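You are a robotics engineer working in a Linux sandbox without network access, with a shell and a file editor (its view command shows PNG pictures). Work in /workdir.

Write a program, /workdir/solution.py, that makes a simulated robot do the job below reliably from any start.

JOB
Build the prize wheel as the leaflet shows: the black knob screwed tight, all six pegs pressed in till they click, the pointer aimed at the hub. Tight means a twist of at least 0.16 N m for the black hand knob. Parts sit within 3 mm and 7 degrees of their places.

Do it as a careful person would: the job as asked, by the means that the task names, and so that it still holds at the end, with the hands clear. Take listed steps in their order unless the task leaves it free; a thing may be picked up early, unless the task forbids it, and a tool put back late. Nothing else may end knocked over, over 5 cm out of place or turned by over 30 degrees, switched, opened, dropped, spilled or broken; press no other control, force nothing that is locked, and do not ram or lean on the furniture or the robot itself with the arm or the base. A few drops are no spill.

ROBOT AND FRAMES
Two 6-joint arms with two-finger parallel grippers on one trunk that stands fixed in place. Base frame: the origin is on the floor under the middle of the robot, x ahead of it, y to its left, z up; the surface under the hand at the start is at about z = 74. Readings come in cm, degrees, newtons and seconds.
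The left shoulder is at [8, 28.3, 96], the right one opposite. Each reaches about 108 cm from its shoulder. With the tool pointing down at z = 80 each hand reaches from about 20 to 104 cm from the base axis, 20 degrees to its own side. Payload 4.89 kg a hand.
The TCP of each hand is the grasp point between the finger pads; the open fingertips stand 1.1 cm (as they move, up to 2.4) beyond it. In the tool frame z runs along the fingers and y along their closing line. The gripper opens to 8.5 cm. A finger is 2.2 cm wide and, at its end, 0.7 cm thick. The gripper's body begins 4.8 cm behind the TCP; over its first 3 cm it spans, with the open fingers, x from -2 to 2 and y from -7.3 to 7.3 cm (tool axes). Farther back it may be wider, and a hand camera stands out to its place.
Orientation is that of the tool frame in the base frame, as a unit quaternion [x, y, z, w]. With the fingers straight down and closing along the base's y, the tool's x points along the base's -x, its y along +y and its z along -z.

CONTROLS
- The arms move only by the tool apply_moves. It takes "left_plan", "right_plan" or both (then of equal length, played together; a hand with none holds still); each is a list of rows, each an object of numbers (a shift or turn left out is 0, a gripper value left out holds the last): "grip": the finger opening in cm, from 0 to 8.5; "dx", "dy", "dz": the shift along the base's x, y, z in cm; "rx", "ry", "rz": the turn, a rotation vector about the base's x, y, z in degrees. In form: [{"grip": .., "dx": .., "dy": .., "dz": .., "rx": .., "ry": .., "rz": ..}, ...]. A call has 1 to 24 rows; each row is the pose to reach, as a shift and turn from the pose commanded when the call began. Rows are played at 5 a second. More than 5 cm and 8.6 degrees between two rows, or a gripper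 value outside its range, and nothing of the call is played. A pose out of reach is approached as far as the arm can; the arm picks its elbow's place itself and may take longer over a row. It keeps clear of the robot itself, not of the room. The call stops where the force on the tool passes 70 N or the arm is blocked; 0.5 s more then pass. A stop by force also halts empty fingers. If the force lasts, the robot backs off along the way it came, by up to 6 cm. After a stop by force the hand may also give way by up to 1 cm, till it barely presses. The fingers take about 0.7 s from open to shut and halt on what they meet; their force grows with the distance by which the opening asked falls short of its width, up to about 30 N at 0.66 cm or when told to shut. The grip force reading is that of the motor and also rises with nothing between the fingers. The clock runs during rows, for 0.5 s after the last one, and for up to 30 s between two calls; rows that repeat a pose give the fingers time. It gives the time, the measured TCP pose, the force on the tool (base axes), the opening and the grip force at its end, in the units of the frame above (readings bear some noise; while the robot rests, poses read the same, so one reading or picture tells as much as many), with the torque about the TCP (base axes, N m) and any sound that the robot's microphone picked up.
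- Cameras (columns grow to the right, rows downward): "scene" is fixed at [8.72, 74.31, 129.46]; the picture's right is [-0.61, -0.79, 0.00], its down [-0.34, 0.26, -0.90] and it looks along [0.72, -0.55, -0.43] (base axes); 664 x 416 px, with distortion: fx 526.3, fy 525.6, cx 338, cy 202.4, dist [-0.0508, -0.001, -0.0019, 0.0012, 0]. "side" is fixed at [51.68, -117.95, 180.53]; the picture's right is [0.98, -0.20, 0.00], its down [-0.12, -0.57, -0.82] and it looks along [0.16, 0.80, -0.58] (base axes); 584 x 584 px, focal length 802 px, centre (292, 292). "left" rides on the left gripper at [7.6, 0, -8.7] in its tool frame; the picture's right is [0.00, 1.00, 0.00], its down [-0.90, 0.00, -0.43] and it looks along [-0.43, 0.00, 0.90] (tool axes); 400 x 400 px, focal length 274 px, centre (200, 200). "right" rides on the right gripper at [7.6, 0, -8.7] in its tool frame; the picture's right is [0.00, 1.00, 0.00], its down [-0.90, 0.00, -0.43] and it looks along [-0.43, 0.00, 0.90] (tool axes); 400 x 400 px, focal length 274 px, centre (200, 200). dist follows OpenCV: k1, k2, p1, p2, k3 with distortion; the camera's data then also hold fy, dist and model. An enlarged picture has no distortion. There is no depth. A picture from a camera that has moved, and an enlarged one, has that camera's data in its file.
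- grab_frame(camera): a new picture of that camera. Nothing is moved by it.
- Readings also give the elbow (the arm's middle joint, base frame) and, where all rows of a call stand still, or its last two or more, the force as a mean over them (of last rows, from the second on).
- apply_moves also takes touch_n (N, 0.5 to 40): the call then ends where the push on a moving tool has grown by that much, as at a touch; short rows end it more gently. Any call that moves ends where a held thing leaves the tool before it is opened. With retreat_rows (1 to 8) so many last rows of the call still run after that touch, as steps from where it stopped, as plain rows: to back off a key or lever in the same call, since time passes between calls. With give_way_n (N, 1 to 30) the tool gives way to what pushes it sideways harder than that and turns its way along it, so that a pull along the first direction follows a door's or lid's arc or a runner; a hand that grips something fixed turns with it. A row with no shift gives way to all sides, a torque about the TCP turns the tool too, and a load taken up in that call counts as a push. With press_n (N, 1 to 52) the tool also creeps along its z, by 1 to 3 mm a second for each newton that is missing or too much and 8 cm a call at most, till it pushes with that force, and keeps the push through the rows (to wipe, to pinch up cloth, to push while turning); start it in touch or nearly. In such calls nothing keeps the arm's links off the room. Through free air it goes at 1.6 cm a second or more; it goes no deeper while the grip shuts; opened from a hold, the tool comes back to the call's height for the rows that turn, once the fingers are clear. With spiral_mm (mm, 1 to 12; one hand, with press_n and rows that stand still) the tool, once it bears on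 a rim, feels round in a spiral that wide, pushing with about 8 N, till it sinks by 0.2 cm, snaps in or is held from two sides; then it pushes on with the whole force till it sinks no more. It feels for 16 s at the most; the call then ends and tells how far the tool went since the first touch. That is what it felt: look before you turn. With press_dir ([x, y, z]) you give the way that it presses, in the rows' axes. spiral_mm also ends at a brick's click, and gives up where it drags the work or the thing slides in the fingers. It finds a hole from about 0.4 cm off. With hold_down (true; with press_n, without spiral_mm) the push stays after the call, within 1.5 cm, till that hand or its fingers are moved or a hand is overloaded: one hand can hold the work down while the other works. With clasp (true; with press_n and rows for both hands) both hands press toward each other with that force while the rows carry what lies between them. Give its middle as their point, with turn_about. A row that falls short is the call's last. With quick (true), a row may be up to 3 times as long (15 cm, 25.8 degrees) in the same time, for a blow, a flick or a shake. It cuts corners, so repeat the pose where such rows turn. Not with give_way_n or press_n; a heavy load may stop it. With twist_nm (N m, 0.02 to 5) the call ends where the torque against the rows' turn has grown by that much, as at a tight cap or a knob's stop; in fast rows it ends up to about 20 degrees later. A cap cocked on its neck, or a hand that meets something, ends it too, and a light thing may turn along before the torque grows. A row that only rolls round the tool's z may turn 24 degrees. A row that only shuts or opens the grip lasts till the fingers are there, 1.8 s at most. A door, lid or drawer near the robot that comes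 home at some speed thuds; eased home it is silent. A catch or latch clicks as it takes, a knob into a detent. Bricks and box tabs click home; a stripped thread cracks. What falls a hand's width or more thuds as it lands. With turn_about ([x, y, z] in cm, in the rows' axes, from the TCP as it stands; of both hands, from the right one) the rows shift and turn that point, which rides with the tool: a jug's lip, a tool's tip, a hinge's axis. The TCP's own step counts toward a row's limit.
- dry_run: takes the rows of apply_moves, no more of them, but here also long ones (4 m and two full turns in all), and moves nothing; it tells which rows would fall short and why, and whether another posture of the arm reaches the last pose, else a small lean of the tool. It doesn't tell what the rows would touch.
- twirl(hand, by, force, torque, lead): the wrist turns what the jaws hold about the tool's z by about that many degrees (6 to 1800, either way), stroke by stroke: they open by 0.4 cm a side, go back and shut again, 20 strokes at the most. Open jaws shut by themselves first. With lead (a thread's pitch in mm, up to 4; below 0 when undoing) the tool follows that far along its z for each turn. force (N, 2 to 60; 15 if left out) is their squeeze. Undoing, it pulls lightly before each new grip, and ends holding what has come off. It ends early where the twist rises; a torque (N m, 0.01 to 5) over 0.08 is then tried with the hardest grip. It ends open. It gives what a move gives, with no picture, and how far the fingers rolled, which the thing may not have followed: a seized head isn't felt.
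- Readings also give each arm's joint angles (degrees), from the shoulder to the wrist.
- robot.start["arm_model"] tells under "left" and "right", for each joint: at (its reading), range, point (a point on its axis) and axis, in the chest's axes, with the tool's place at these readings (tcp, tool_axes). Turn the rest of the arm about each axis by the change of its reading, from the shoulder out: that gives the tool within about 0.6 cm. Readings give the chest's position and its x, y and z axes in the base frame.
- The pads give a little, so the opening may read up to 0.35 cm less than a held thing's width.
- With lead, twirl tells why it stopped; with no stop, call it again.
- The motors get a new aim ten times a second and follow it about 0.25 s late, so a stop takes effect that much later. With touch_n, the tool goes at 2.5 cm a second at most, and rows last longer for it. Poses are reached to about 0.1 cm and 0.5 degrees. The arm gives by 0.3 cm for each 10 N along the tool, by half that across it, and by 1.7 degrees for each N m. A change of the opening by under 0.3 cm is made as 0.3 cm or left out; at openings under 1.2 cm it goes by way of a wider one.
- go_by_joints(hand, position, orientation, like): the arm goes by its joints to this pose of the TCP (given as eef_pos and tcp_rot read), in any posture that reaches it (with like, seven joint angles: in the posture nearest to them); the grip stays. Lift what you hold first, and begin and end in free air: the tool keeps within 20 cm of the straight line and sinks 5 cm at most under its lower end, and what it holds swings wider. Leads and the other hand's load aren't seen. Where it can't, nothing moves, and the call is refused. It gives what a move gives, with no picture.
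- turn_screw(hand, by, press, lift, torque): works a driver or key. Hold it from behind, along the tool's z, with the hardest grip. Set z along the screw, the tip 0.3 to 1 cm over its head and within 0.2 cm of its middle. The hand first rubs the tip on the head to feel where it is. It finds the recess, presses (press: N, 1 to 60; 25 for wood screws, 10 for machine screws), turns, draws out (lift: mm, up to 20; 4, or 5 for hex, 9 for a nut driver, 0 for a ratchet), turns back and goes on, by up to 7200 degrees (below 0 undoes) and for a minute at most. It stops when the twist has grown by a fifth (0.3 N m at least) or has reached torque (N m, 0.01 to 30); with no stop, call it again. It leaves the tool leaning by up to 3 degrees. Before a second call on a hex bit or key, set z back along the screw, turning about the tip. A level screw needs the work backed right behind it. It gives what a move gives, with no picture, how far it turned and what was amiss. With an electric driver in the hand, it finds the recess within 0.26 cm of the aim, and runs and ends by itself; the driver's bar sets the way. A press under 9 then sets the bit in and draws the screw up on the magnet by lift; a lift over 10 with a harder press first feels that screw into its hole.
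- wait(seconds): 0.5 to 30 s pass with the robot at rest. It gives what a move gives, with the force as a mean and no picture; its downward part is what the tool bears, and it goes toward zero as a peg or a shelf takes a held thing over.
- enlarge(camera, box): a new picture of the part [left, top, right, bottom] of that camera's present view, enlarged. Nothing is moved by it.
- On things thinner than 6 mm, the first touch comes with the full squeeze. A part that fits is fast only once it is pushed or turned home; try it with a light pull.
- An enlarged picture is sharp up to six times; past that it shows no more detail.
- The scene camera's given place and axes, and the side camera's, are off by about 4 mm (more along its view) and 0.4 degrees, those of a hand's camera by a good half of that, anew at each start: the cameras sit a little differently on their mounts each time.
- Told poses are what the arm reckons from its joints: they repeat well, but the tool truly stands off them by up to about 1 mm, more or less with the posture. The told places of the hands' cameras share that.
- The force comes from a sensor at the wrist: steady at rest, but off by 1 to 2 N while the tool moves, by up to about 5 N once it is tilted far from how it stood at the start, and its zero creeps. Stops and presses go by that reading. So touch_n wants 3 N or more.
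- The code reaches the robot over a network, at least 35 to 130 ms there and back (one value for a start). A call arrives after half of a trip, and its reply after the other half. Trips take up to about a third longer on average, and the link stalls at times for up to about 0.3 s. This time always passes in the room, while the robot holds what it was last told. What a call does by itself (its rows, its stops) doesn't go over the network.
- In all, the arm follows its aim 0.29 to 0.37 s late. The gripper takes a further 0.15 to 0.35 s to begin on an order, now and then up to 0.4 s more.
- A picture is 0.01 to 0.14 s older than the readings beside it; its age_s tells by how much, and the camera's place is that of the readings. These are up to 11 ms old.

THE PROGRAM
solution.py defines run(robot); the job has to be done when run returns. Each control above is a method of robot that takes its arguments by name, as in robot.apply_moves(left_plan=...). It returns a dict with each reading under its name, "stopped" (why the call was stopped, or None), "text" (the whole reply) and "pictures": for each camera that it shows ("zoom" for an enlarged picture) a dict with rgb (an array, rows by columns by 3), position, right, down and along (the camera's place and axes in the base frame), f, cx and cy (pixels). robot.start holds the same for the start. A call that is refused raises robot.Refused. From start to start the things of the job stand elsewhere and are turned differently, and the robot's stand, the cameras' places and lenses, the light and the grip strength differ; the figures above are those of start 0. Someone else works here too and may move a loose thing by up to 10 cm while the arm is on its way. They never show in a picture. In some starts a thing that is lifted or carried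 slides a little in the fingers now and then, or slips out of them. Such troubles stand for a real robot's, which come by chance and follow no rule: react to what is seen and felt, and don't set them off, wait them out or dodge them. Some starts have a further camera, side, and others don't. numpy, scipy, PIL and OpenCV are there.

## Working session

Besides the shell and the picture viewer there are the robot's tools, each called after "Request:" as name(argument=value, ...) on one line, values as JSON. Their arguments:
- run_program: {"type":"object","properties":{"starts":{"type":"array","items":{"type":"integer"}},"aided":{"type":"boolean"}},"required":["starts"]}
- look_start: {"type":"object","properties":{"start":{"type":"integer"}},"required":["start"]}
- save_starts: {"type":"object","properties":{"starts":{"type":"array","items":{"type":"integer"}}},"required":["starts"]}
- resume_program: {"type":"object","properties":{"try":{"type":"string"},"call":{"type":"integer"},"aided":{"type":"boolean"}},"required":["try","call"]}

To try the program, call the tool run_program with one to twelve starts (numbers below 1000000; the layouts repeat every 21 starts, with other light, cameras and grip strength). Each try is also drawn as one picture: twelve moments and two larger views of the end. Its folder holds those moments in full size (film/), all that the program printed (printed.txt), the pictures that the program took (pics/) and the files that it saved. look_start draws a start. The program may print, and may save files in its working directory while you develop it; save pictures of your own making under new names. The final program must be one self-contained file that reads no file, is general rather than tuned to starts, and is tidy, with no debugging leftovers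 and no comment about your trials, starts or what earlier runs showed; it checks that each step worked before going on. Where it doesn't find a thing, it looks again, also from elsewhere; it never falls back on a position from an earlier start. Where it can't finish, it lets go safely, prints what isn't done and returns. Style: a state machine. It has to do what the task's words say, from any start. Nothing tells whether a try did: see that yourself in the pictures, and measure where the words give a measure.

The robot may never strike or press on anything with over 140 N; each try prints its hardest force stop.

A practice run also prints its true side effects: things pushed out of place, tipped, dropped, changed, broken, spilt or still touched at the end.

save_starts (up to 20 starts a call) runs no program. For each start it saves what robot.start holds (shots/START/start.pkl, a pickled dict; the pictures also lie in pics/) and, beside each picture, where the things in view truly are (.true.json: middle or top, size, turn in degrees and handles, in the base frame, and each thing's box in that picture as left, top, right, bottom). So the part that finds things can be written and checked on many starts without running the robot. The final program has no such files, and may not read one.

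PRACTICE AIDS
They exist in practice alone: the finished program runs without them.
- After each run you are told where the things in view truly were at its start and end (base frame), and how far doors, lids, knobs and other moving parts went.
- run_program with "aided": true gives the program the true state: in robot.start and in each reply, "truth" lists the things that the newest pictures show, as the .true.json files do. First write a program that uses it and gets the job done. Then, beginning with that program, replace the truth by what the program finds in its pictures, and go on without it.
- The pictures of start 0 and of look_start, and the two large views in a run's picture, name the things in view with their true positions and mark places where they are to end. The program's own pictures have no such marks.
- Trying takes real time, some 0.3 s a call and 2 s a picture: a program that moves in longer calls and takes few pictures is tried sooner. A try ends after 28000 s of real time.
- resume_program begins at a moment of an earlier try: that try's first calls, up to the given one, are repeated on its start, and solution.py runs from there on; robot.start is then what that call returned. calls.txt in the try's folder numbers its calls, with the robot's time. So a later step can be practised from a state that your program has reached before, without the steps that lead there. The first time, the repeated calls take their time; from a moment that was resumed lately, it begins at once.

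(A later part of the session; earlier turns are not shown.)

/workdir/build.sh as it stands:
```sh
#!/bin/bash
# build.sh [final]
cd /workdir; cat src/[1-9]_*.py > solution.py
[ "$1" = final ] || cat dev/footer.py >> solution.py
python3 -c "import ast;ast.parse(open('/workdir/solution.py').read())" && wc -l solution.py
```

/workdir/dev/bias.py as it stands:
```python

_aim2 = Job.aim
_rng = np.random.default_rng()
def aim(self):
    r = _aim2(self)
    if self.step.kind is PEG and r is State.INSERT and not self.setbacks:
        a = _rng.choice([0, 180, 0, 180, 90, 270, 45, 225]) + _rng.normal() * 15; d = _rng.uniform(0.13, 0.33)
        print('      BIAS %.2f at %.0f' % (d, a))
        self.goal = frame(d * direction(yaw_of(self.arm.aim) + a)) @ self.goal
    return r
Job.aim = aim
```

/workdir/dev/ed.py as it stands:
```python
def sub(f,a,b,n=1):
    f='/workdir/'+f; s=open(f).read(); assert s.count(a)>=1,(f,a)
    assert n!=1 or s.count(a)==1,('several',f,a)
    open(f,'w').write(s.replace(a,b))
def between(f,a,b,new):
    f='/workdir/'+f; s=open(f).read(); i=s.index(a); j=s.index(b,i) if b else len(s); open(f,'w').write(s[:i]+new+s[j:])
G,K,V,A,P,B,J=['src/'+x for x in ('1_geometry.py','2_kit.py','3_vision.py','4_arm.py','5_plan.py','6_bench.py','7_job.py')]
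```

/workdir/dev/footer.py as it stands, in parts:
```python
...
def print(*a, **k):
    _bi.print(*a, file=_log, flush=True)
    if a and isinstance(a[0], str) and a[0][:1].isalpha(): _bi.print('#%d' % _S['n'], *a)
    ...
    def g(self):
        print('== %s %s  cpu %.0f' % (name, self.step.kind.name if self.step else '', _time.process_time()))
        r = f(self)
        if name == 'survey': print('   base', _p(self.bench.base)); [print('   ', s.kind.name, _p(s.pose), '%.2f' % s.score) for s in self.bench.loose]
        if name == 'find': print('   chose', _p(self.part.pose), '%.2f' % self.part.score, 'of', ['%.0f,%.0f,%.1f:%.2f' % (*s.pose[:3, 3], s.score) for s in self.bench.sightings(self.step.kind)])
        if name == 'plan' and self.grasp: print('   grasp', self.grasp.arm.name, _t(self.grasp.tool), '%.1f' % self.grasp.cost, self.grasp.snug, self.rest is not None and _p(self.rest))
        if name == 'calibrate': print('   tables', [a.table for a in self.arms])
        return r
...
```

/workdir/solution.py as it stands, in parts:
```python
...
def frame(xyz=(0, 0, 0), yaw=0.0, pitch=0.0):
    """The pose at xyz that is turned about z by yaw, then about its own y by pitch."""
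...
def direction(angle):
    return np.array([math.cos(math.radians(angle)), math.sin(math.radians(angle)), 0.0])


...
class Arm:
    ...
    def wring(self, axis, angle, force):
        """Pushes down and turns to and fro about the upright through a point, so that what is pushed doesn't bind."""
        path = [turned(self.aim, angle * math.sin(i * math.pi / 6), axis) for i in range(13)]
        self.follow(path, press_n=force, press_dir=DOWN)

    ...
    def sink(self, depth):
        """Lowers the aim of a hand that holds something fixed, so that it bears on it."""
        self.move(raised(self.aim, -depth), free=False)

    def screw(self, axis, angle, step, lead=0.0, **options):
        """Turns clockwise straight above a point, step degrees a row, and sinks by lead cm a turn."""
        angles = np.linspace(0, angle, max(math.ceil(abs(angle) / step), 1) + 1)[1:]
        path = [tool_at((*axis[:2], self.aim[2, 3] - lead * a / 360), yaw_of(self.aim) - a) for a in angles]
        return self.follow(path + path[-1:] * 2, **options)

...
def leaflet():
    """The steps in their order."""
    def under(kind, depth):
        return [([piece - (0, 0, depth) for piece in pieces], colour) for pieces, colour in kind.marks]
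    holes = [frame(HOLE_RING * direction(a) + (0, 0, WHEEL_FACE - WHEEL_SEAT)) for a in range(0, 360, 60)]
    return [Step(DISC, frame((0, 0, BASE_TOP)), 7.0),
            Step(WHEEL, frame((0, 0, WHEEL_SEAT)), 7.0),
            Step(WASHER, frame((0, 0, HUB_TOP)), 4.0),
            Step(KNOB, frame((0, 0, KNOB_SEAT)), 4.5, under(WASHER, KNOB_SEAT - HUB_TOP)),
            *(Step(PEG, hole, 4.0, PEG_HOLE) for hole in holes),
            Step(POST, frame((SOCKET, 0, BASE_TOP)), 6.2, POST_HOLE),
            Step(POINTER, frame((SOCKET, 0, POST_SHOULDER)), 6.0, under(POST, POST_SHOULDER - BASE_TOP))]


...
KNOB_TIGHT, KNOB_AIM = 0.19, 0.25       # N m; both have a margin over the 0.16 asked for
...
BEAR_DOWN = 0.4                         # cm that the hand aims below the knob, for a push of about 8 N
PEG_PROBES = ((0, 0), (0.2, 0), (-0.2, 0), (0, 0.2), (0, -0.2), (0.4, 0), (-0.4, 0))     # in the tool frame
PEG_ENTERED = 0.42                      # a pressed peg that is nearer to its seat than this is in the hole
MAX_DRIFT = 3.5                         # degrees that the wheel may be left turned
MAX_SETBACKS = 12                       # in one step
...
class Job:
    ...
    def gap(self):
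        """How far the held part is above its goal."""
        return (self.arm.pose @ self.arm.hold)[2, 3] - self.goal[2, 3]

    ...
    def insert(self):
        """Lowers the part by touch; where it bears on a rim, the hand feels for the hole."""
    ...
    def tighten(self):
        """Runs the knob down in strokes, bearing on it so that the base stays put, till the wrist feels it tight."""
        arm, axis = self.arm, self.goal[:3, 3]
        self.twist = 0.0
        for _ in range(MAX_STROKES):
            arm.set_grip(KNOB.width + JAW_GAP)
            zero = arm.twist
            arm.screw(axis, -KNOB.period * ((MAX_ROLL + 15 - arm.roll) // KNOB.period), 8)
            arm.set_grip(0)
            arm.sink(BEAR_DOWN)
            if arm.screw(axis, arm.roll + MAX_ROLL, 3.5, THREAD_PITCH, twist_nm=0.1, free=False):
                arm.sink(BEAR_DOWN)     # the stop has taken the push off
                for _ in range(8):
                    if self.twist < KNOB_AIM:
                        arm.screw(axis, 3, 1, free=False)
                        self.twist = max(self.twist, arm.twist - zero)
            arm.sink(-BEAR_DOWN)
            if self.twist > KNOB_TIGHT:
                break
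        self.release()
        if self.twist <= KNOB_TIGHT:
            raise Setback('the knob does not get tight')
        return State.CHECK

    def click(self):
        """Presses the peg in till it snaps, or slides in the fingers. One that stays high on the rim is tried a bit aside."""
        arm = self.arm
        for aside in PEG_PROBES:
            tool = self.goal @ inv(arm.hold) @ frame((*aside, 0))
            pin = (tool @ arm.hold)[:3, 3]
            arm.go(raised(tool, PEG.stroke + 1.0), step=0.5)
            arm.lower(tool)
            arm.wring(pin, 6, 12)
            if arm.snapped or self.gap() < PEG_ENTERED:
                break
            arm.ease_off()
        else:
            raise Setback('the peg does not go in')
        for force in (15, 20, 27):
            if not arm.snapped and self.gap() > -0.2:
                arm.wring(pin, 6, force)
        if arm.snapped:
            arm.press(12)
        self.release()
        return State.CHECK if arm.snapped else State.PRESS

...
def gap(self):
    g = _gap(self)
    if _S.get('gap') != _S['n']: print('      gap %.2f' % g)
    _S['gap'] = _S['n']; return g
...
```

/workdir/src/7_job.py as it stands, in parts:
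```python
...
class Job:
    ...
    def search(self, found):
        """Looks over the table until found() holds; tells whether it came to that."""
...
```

```bash
cd /workdir; awk '/== tighten/,/== check/' runs/069_start148/log.txt | tail -22 | cut -c1-190; echo; awk '/== insert pointer/,/== (check|recover)/' runs/069_start142/log.txt | cut -c1-230
```

```text
   #201 t492 l {'free': False} [82.09 13.42 9.49 y-156.1 l-0.2] F[-0.2  0.   1.1] T[-0.01, -0.05, 0.03] o3.40  
   #202 t493 l {'free': False} [82.09 13.42 9.49 y-156.1 l-0.2] F[-0.2 -0.1  0.8] T[-0.03, -0.02, 0.03] o4.67  
   #203 t498 l  [82.06 13.38 9.46 y1.5 l-0.1] F[ 0.  -0.1  0.1] T[0.0, 0.02, 0.0] o4.67  
   #204 t503 l  [82.06 13.36 9.48 y143.5 l-0.1] F[ 0.  -0.2  0.2] T[0.02, 0.01, 0.02] o4.67  
   #205 t505 l {'free': False} [82.08 13.39 9.49 y143.5 l-0.3] F[1.2 1.2 0.5] T[0.11, -0.06, 0.01] o3.40  
   #206 t506 l {'free': False} [82.08 13.39 9.49 y143.5 l-0.3] F[-1.5  1.   8. ] T[0.15, -0.02, 0.03] o3.40  
   #207 t511 l {'twist_nm': 0.1, 'free': False} [82.09 13.39 9.47 y74.1 l-0.3] F[-2.   0.9  8.6] T[0.12, -0.03, 0.02] o3.40  
   #208 t516 l {'twist_nm': 0.1, 'free': False} [82.09 13.38 9.44 y4.2 l0.0] F[-1.3  2.2  8. ] T[-0.04, 0.08, 0.04] o3.40  
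   #209 t521 l {'twist_nm': 0.1, 'free': False} [82.07 13.39 9.44 y-65.3 l-0.1] F[-0.7  1.8  8.4] T[-0.02, 0.13, 0.05] o3.40  
   #210 t523 l {'twist_nm': 0.1, 'free': False} [82.06 13.39 9.43 y-84.4 l-0.1] F[0.7 0.5 1.7] T[0.05, 0.02, -0.17] o3.40 STOP stopped in row 7 (left hand): the torque grew by the amount ask
   #211 t524 l {'free': False} [82.06 13.39 9.43 y-84.2 l-0.2] F[-2.   0.9  7.9] T[0.04, -0.02, -0.13] o3.40  
   #212 t526 l {'free': False} [82.07 13.38 9.43 y-86.2 l-0.3] F[-4.1  2.   9.3] T[0.23, -0.03, 0.16] o3.40  
   #213 t528 l {'free': False} [82.07 13.37 9.42 y-89.2 l-0.2] F[-4.   2.6  8.2] T[0.19, -0.05, 0.21] o3.40  
   #214 t530 l {'free': False} [82.07 13.37 9.42 y-92.4 l-0.3] F[-3.8  3.8  7.7] T[-0.09, 0.0, 0.26] o3.40  
   #215 t532 l {'free': False} [82.06 13.37 9.42 y-95.4 l-0.2] F[-1.2  0.5  7.3] T[0.08, 0.11, 0.23] o3.40  
   #216 t534 l {'free': False} [82.06 13.38 9.41 y-98.1 l-0.1] F[-1.5  0.5  8.2] T[0.07, 0.1, 0.26] o3.40  
   #217 t535 l {'free': False} [82.06 13.37 9.41 y-101.4 l-0.1] F[-0.9  0.5  8.4] T[0.09, 0.19, 0.26] o3.40  
   #218 t537 l {'free': False} [82.06 13.36 9.41 y-103.8 l-0.2] F[-1.2  0.3  7.8] T[0.02, 0.13, 0.59] o3.44  
   #219 t538 l {'free': False} [82.09 13.38 9.41 y-104.3 l-0.2] F[-2.5 -1.4  0.2] T[0.06, -0.01, 0.32] o3.44  
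   #220 t540 l {'free': False} [82.09 13.38 9.41 y-105.0 l-0.2] F[-0.1 -0.3 -0.6] T[0.04, 0.0, -0.01] o4.12  
   #221 t542 l  [82.11 13.34 12.31 y-105.0 l-0.2] F[0.3 0.3 0.1] T[-0.04, 0.04, 0.0] o4.12  
== check knob  cpu 22

== insert pointer  cpu 63
   #478 t977 l  [88.06 8.44 9.44 y-95.0 l14.6] F[ 0.2 -2.5  0.3] T[0.33, 0.04, 0.01] o2.20  
   #479 t979 l {'touch_n': 5} [88.05 8.41 8.44 y-95.0 l14.6] F[ 0.1 -2.5  1.6] T[0.38, 0.04, 0.0] o2.20 STOP stopped in row 7 (left hand): touch 
      gap 1.15
   #480 t981 l {'press_n': 6} [88.07 8.41 8.43 y-95.0 l14.7] F[-0.2 -2.5  5.5] T[0.31, 0.08, 0.01] o2.20  
      gap 1.14
   #481 t982 l {'touch_n': 5} [88.09 8.38 8.44 y-95.0 l14.7] F[ 0.3 -2.5  1. ] T[0.34, 0.06, 0.0] o2.20 STOP stopped in row 3 (left hand): touch 
      gap 1.15
   #482 t1000 l {'press_n': 10, 'spiral_mm': 4} [87.99 8.43 8.42 y-95.1 l14.9] F[ 1.  -3.2  7.5] T[0.22, -0.03, 0.02] o2.20  ['the left tool went since the first touch: [-0.09, 0.04, 0.0]']
      gap 1.13
   #483 t1001 l {'touch_n': 5} [88.00 8.42 8.43 y-95.1 l14.7] F[ 0.2 -2.4  1.5] T[0.32, 0.05, 0.0] o2.20 STOP stopped in row 3 (left hand): touch 
      gap 1.14
   #484 t1018 l {'press_n': 10, 'spiral_mm': 4} [87.91 8.46 8.42 y-94.8 l14.9] F[-0.1 -3.2  7.4] T[0.32, 0.02, -0.02] o2.20  ['the left tool went since the first touch: [-0.05, 0.03, 0.0]']
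      gap 1.13
   #485 t1019 l {'touch_n': 5} [87.93 8.43 8.43 y-94.9 l14.7] F[-0.1 -1.9  0.9] T[0.26, 0.02, -0.01] o2.20 STOP stopped in row 2 (left hand): touch 
      gap 1.14
   #486 t1036 l {'press_n': 14, 'spiral_mm': 4} [87.88 8.45 8.41 y-95.2 l14.9] F[-1.  -1.9  7.6] T[0.29, -0.01, 0.02] o2.20  ['the left tool went since the first touch: [-0.03, 0.01, -0.01]']
      gap 1.12
   #487 t1038 l {'touch_n': 5} [87.91 8.45 8.43 y-95.2 l14.9] F[-0.2 -2.1  0.8] T[0.3, -0.01, 0.02] o2.20 STOP stopped in row 3 (left hand): touch 
      gap 1.14
   #488 t1055 l {'press_n': 14, 'spiral_mm': 4} [87.89 8.43 8.41 y-94.9 l14.9] F[-1.8 -1.7  9.6] T[0.29, 0.07, -0.01] o2.20  ['the left tool went since the first touch: [-0.04, -0.01, -0.01]']
      gap 1.12
   #489 t1056 l {'touch_n': 5} [87.90 8.42 8.43 y-94.9 l14.5] F[-1.1 -1.5  2.9] T[0.27, 0.03, 0.01] o2.20 STOP stopped in row 3 (left hand): touch 
      gap 1.14
insert: the pointer does not go in
== recover pointer  cpu 63
== insert pointer  cpu 63
   #495 t1070 l  [88.03 8.20 9.42 y-94.8 l14.9] F[ 0.  -2.4  0.3] T[0.35, 0.01, 0.02] o2.20  
   #496 t1072 l {'touch_n': 5} [88.03 8.17 7.23 y-94.8 l14.9] F[ 0.  -2.9  1.5] T[0.4, 0.06, 0.01] o2.20  
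      gap -0.06
   #497 t1074 l {'free': False} [88.04 8.18 7.13 y-94.8 l14.9] F[ 0.  -2.9  0.4] T[0.41, 0.0, 0.01] o2.80  
   #498 t1075 l  [88.03 8.18 8.44 y-94.8 l14.9] F[ 0.  -2.6 -0.6] T[0.33, 0.0, -0.01] o2.80  
== check pointer  cpu 63
```

```bash
cd /workdir; awk '/== insert post/,0' runs/069_start142/log.txt | grep -v "spiral\|gap" | cut -c1-170 | sed -n 1,75p
```

```text
== insert post  cpu 61
   #459 t946 l  [88.09 8.56 8.06 y-94.8 l9.5] F[ 0.  -2.4  0.1] T[0.33, 0.0, 0.01] o2.00  
   #460 t948 l {'touch_n': 5} [88.07 8.56 5.70 y-94.9 l9.7] F[-1.2 -4.5  1.6] T[0.18, 0.14, 0.02] o2.00  
   #461 t950 l {'free': False} [88.09 8.61 5.61 y-94.9 l9.7] F[-0.1 -1.9  0.4] T[0.26, -0.01, 0.02] o2.60  
   #462 t952 l  [88.09 8.60 9.69 y-94.9 l9.7] F[-0.2 -2.4 -0.1] T[0.32, -0.02, 0.01] o2.60  
== check post  cpu 62
   #463 t956 l  [88.69 16.97 22.00 y-7.7 l-0.3] F[ 0.3 -0.8  0.4] T[0.1, 0.05, 0.02] o8.53  
      fit v464 painted q1.00 [-0.05  0.02  0.    0.   -0.    0.  ]
        -> [88.91 19.48 2.80 y-98.7 t0.0]
      fit v464 off_cloth q1.00 [-0.05  0.02  0.   -0.    0.   -0.04]
        -> [88.87 19.49 0.00 y-94.8 t0.0]
      fit v464 off_cloth q1.00 [-0.05  0.02  0.   -0.    0.    5.21]
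        -> [88.87 19.49 0.00 y-94.8 t0.0]
== choose post  cpu 62
== find pointer  cpu 62
   #465 t959 l  [85.53 -8.75 15.79 y-22.4 l10.0] F[-0.1 -1.6  1.5] T[0.23, 0.02, 0.05] o8.53  
   #467 t960 l  [88.17 -2.29 15.82 y-22.4 l9.9] F[ 0.  -1.6  1.1] T[0.23, 0.02, 0.05] o8.53  
      measure v466 pointer 2 guesses -> [88.55 -6.49 2.05 y-0.2 t0.0] q0.99
   chose [88.55 -6.49 2.05 y-0.2 t0.0] 1.00 of ['89,-6,2.0:1.00']
== plan pointer  cpu 62
   grasp left [88.60 -6.49 4.65 y-0.2 l15.0] 4.1 True False
== pick pointer  cpu 62
   #469 t963 l  [88.61 -6.50 7.50 y-0.2 l14.9] F[ 0.7 -1.1  1.3] T[0.18, 0.14, 0.06] o3.45  
      fit v470 scarlet q0.99 [ 0.03 -0.    0.    0.   -0.    0.04]
        -> [88.58 -6.50 2.05 y-0.1 t0.0]
   #471 t964 l  [88.59 -6.48 6.01 y-0.2 l14.9] F[ 0.1 -1.   1.9] T[0.14, 0.07, 0.05] o3.45  
   #472 t966 l {'touch_n': 8} [88.58 -6.50 4.66 y-0.2 l14.9] F[ 0.4 -1.4  1.8] T[0.2, 0.14, 0.07] o3.45  
   #473 t967 l {'free': False} [88.60 -6.50 4.74 y-0.2 l14.8] F[ 1.  -1.3  3.9] T[0.14, 0.17, 0.06] o2.20  
   #474 t969 l  [88.65 -6.53 5.41 y-0.2 l14.9] F[ 0.5 -0.8  1.2] T[0.12, 0.1, 0.02] o2.20  
== aim pointer  cpu 62
   #475 t973 l  [88.17 6.64 13.41 y-75.9 l14.7] F[ 0.3 -2.5  0.4] T[0.35, 0.06, 0.02] o2.20  
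   #476 t975 l  [88.08 9.95 13.48 y-95.1 l14.6] F[ 0.1 -2.6 -0.3] T[0.34, 0.02, 0.01] o2.20  
      fit v477 beech q0.79 [ 0.13  0.13 -0.    0.   -0.   -0.  ]
        -> [88.07 8.46 4.60 y-94.8 t0.0]
== insert pointer  cpu 63
   #478 t977 l  [88.06 8.44 9.44 y-95.0 l14.6] F[ 0.2 -2.5  0.3] T[0.33, 0.04, 0.01] o2.20  
   #479 t979 l {'touch_n': 5} [88.05 8.41 8.44 y-95.0 l14.6] F[ 0.1 -2.5  1.6] T[0.38, 0.04, 0.0] o2.20 STOP stopped in row 7 (left hand): touch 
   #480 t981 l {'press_n': 6} [88.07 8.41 8.43 y-95.0 l14.7] F[-0.2 -2.5  5.5] T[0.31, 0.08, 0.01] o2.20  
   #481 t982 l {'touch_n': 5} [88.09 8.38 8.44 y-95.0 l14.7] F[ 0.3 -2.5  1. ] T[0.34, 0.06, 0.0] o2.20 STOP stopped in row 3 (left hand): touch 
   #483 t1001 l {'touch_n': 5} [88.00 8.42 8.43 y-95.1 l14.7] F[ 0.2 -2.4  1.5] T[0.32, 0.05, 0.0] o2.20 STOP stopped in row 3 (left hand): touch 
   #485 t1019 l {'touch_n': 5} [87.93 8.43 8.43 y-94.9 l14.7] F[-0.1 -1.9  0.9] T[0.26, 0.02, -0.01] o2.20 STOP stopped in row 2 (left hand): touch 
   #487 t1038 l {'touch_n': 5} [87.91 8.45 8.43 y-95.2 l14.9] F[-0.2 -2.1  0.8] T[0.3, -0.01, 0.02] o2.20 STOP stopped in row 3 (left hand): touch 
   #489 t1056 l {'touch_n': 5} [87.90 8.42 8.43 y-94.9 l14.5] F[-1.1 -1.5  2.9] T[0.27, 0.03, 0.01] o2.20 STOP stopped in row 3 (left hand): touch 
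insert: the pointer does not go in
== recover pointer  cpu 63
   #490 t1059 l {'touch_n': 7} [87.88 8.45 13.08 y-94.8 l14.7] F[ 0.8 -2.3 -0.3] T[0.32, 0.12, -0.04] o2.20  
   #491 t1063 l  [88.69 17.02 21.95 y-7.9 l0.1] F[ 0.2 -1.   0.3] T[0.16, 0.03, 0.0] o2.20  
      fit v492 painted q0.99 [ 0.    0.02  0.    0.   -0.   -0.  ]
        -> [88.92 19.50 2.80 y-98.3 t0.0]
      fit v492 off_cloth q1.00 [ 0.03 -0.03  0.   -0.    0.   -0.1 ]
        -> [88.90 19.46 0.00 y-94.9 t0.0]
      fit v492 off_cloth q1.00 [ 0.03 -0.03  0.   -0.    0.    1.11]
        -> [88.90 19.46 0.00 y-94.9 t0.0]
== aim pointer  cpu 63
   #493 t1068 l  [88.15 10.17 14.46 y-94.8 l14.9] F[-0.2 -2.2 -0.3] T[0.31, -0.02, 0.02] o2.20  
      fit v494 beech q0.79 [ 0.09 -0.1  -0.   -0.   -0.   -0.  ]
        -> [88.04 8.20 4.60 y-94.9 t0.0]
== insert pointer  cpu 63
   #495 t1070 l  [88.03 8.20 9.42 y-94.8 l14.9] F[ 0.  -2.4  0.3] T[0.35, 0.01, 0.02] o2.20  
   #496 t1072 l {'touch_n': 5} [88.03 8.17 7.23 y-94.8 l14.9] F[ 0.  -2.9  1.5] T[0.4, 0.06, 0.01] o2.20  
   #497 t1074 l {'free': False} [88.04 8.18 7.13 y-94.8 l14.9] F[ 0.  -2.9  0.4] T[0.41, 0.0, 0.01] o2.80  
   #498 t1075 l  [88.03 8.18 8.44 y-94.8 l14.9] F[ 0.  -2.6 -0.6] T[0.33, 0.0, -0.01] o2.80  
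== check pointer  cpu 63
   #499 t1080 l  [88.76 16.95 21.95 y-8.0 l0.4] F[ 0.2 -1.5 -0.1] T[0.23, 0.02, 0.01] o8.47  
      fit v500 painted q0.97 [ 0.02 -0.01  0.    0.   -0.    0.  ]
        -> [88.93 19.49 2.80 y-91.2 t0.0]
      fit v500 off_cloth q1.00 [ 0.    0.01  0.   -0.    0.   -0.1 ]
        -> [88.90 19.47 0.00 y-95.0 t0.0]
      fit v500 off_cloth q1.00 [ 0.    0.01  0.   -0.    0.    5.02]
        -> [88.90 19.47 0.00 y-95.0 t0.0]
== choose pointer  cpu 63
== turn_back pointer  cpu 63
   #501 t1083 l  [89.09 26.93 8.77 y-1.4 l0.1] F[ 0.3 -0.4  0.4] T[0.09, 0.05, 0.02] o2.48  
   #502 t1085 l {'touch_n': 8} [89.12 26.91 6.58 y-1.4 l0.1] F[ 0.9 -1.   1.1] T[0.17, 0.14, 0.0] o2.48  
   #503 t1086 l {'free': False} [89.13 26.90 6.60 y-1.4 l0.1] F[ 0.8 -1.3  1. ] T[0.1, 0.12, -0.01] o1.27  
```

```bash
cd /workdir; cat > /tmp/pg3.py <<'E'
import re,glob,sys,numpy as np
rim=[];ent=[]
for f in sorted(glob.glob('runs/%s_*/log.txt'%sys.argv[1])):
    s=open(f).read()
    for m in re.finditer(r'== click peg.*?(?=\n== )',s,re.S):
        L=m.group(0).split('\n'); ev=[]; off=None
        for i,l in enumerate(L):
            z=re.search(r'\[[\d.-]+ [\d.-]+ ([\d.-]+) y',l)
            if 'touch_n' in l: t=float(z.group(1))
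            if "'press_n': 12" in l and (i and 'touch_n' in L[i-1] or i>1 and 'touch_n' in L[i-2] and 'gap' in L[i-1]):
                p=float(z.group(1)); g=re.search(r'gap (-?[\d.]+)',L[i+1]) if i+1<len(L) else None
                if g: off=p-float(g.group(1))
                ev.append((t,p,'snap' in l))
        if off is None: continue
        print(f.split('/')[1][4:], re.search(r'#(\d+)',m.group(0)).group(1), '  '.join('%.2f>%.2f%s'%(t-off,p-off,'!'*sn) for t,p,sn in ev))
E
python3 /tmp/pg3.py 069
```

```text
start141 246 0.70>0.65  0.70>0.64  0.69>0.64  0.69>0.64  0.46>-0.23!
start141 284 0.71>0.64  0.46>-0.25!
start141 311 0.68>0.61  0.43>-0.29!
start141 340 0.67>0.63  0.69>0.62  0.68>0.63  0.67>0.61  0.43>-0.29!
start141 380 0.73>0.68  0.48>-0.24!
start141 406 0.74>0.70  0.71>0.66  0.71>0.66  0.72>0.67  0.73>0.68  0.71>0.62  0.73>0.69
start142 224 0.87>0.80  0.85>0.80  0.83>0.78  0.86>0.81  0.60>-0.14!
start142 262 0.69>0.64  0.71>0.65  0.70>0.09
start142 363 0.73>0.67  0.73>0.66  0.73>0.66  0.50>-0.27!
start142 397 0.69>0.64  0.70>0.63  0.48>-0.28!
start142 429 0.84>0.79  0.82>0.78  0.58>0.27
start143 229 0.68>0.62  0.67>-0.26!
start143 254 0.73>0.55  0.59>0.45  0.47>0.41
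start143 391 0.70>0.56  0.62>0.54  0.59>0.42  0.28>-0.48!
start143 426 0.45>-0.01
start143 452 0.71>0.66  0.70>0.64  0.48>-0.26!
start144 245 0.71>0.66  0.73>0.67  0.41>-0.28!
start144 297 0.69>0.62  0.70>0.63  0.68>0.61  0.71>0.61  0.51>-0.27!
start144 334 0.73>0.67  0.72>0.66  0.73>0.67  0.74>0.66  0.51>-0.25!
start144 372 0.71>0.66  0.72>0.66  0.72>0.65  0.54>-0.28!
start144 405 0.69>0.65  0.70>0.64  0.69>0.65  0.73>0.65  0.42>-0.29!
start145 239 0.74>0.62  0.70>0.65  0.68>0.58  0.68>0.61  0.68>0.57  0.66>0.54  0.55>0.50
start145 273 0.58>0.51  0.57>0.49  0.38>-0.11
start145 304 0.67>0.58  0.46>-0.34!
start145 329 0.71>0.64  0.69>0.64  0.70>0.62  0.69>0.63  0.42>-0.31!
start145 367 0.70>0.62  0.68>0.61  0.67>0.62  0.66>0.61  0.67>0.61  0.66>0.59  0.64>0.56
start145 401 0.66>0.60  0.41>-0.32!
start145 429 0.69>0.63  0.65>0.57  0.64>0.56  0.61>0.54  0.57>0.49  0.55>0.49  0.58>0.50
start145 463 0.42>-0.02
start145 489 0.64>0.59  0.66>0.57  0.66>-0.32!
start146 276 0.71>0.63  0.69>0.63  0.70>0.16
start146 308 0.68>0.66  0.66>-0.32!
start146 337 0.69>0.64  0.68>0.62  0.71>0.63  0.67>0.63  0.68>0.63  0.61>0.54  0.63>0.54
start146 395 0.72>0.66  0.68>0.62  0.71>0.64  0.70>0.62  0.48>-0.29!
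start146 433 0.70>0.67  0.71>0.66  0.72>0.65  0.72>0.63  0.72>0.66  0.71>0.65  0.79>-0.27!
start147 224 0.71>0.64  0.69>0.64  0.68>0.62  0.69>0.64  0.70>0.65  0.72>0.65  0.68>0.60
start147 280 0.72>0.68  0.73>0.66  0.71>0.65  0.71>0.66  0.71>0.65  0.73>0.69  0.51>-0.27!
start147 326 0.71>0.66  0.47>-0.27!
start147 351 0.70>0.64  0.70>0.66  0.70>0.63  0.72>0.65  0.50>-0.28!
start147 389 0.74>0.66  0.71>0.67  0.72>0.67  0.71>0.64  0.72>-0.27!
start148 302 0.73>0.57  0.66>0.52  0.57>0.48  0.54>0.47  0.53>0.46  0.53>0.47  0.51>0.43
start148 336 0.50>0.44  0.51>0.45  0.48>0.40
start148 442 0.65>0.55  0.57>0.50  0.56>0.49  0.55>0.50  0.31>-0.43!
start148 480 0.60>0.56  0.60>0.55  0.59>0.54  0.58>0.54  0.34>-0.36!
start148 522 0.75>0.55  0.62>0.50  0.55>0.39
```

```bash
cd /workdir; grep -l "does not go in" runs/0[3-6]*/printed.txt | while read f; do echo $f $(grep -c "pointer does not go" $f) $(grep -c "post does not go" $f) $(grep -c "peg does not go" $f)  $(grep -c "washer does not go" $f); done; python3 - <<'E'
import re,glob,collections
c=collections.Counter()
for f in sorted(glob.glob('runs/*/log.txt')):
    if int(f.split('/')[1][:3])<30: continue
    for m in re.finditer(r'== insert (\w+).*?(?=\n== )',open(f).read(),re.S):
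        c[m.group(1),len(re.findall('spiral_mm',m.group(0)))]+=1
print(sorted(c.items()))
E
```

```text
runs/038_start86/printed.txt 1 0 0 0
runs/069_start141/printed.txt 0 0 1 0
runs/069_start142/printed.txt 1 0 0 0
runs/069_start145/printed.txt 0 0 3 0
runs/069_start146/printed.txt 0 0 1 0
runs/069_start147/printed.txt 0 0 1 0
runs/069_start148/printed.txt 0 0 1 0
[(('disc', 0), 83), (('knob', 0), 71), (('peg', 0), 427), (('peg', 1), 15), (('pointer', 0), 65), (('pointer', 4), 2), (('post', 0), 63), (('post', 1), 2), (('washer', 0), 79), (('wheel', 0), 83)]
```

```bash
cd /workdir; ls runs/069_start142 | grep -i "f0477\|f0494"; python3 - <<'E'
import cv2,glob,numpy as np
a=[cv2.imread(glob.glob('runs/069_start142/f0%d*'%n)[0]) for n in (477,494)]
cv2.imwrite('dev/a.png',np.hstack(a))
E
```

```text
f0477_079_beech_78.jpg
f0494_083_beech_77.jpg
```

View /workdir/dev/a.png

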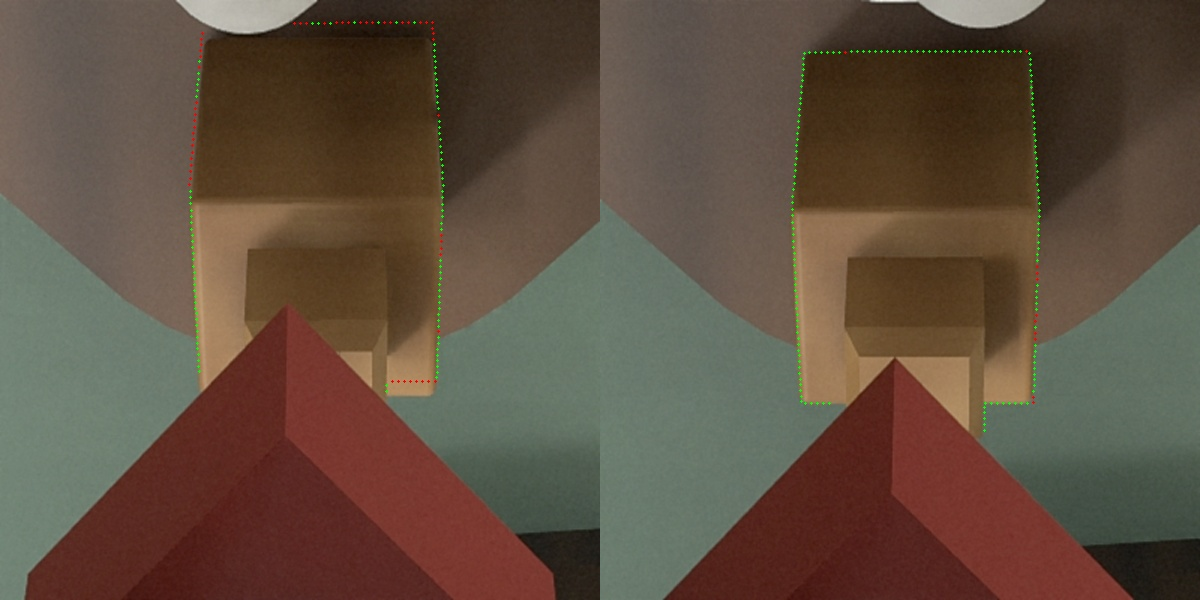

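```bash
cd /workdir; cat > /tmp/e4.py <<'E'
import sys; sys.path.insert(0,'/workdir/dev')
from ed import *
sub(B, "POST_SHOULDER)), 6.0,", "POST_SHOULDER)), 7.0,")
sub(J, '''                arm.sink(BEAR_DOWN)     # the stop has taken the push off
                for _ in range(8):
                    if self.twist < KNOB_AIM:
                        arm.screw(axis, 3, 1, free=False)
                        self.twist = max(self.twist, arm.twist - zero)
            arm.sink(-BEAR_DOWN)
''', '''                for _ in range(8):
                    if self.twist < KNOB_AIM:
                        arm.screw(axis, 3, 1, free=False)
                        self.twist = max(self.twist, arm.twist - zero)
            else:
                arm.sink(-BEAR_DOWN)    # a stop takes the push off by itself
''')
sub(J, '''            arm.wring(pin, 6, 12)
            if arm.snapped or self.gap() < PEG_ENTERED:
''', '''            touch = self.gap()
            arm.wring(pin, 6, 12)
            if arm.snapped or self.gap() < touch - PEG_SINKS:
''')
sub(J, "self.goal @ inv(arm.hold) @ frame((*aside, 0))", "self.goal @ inv(arm.hold) @ frame(aside)")
between(J, "PEG_PROBES =", "MAX_DRIFT =", '''PEG_PROBES = [(0, 0, 0)] + [0.22 * direction(a) for a in (0, 180, 60, 240, 120, 300)]       # in the tool frame
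PEG_SINKS = 0.25                        # a peg in its hole sinks more than this under a push, one on the rim less
''')
sub(J, '"""Presses the peg in till it snaps, or slides in the fingers. One that stays high on the rim is tried a bit aside."""', '"""Presses the peg in till it snaps, or slides in the fingers. One that bears on the rim is tried a little aside."""')
E
python3 /tmp/e4.py; ./build.sh; cat dev/bias.py >> solution.py
```

```text
1997 solution.py
```

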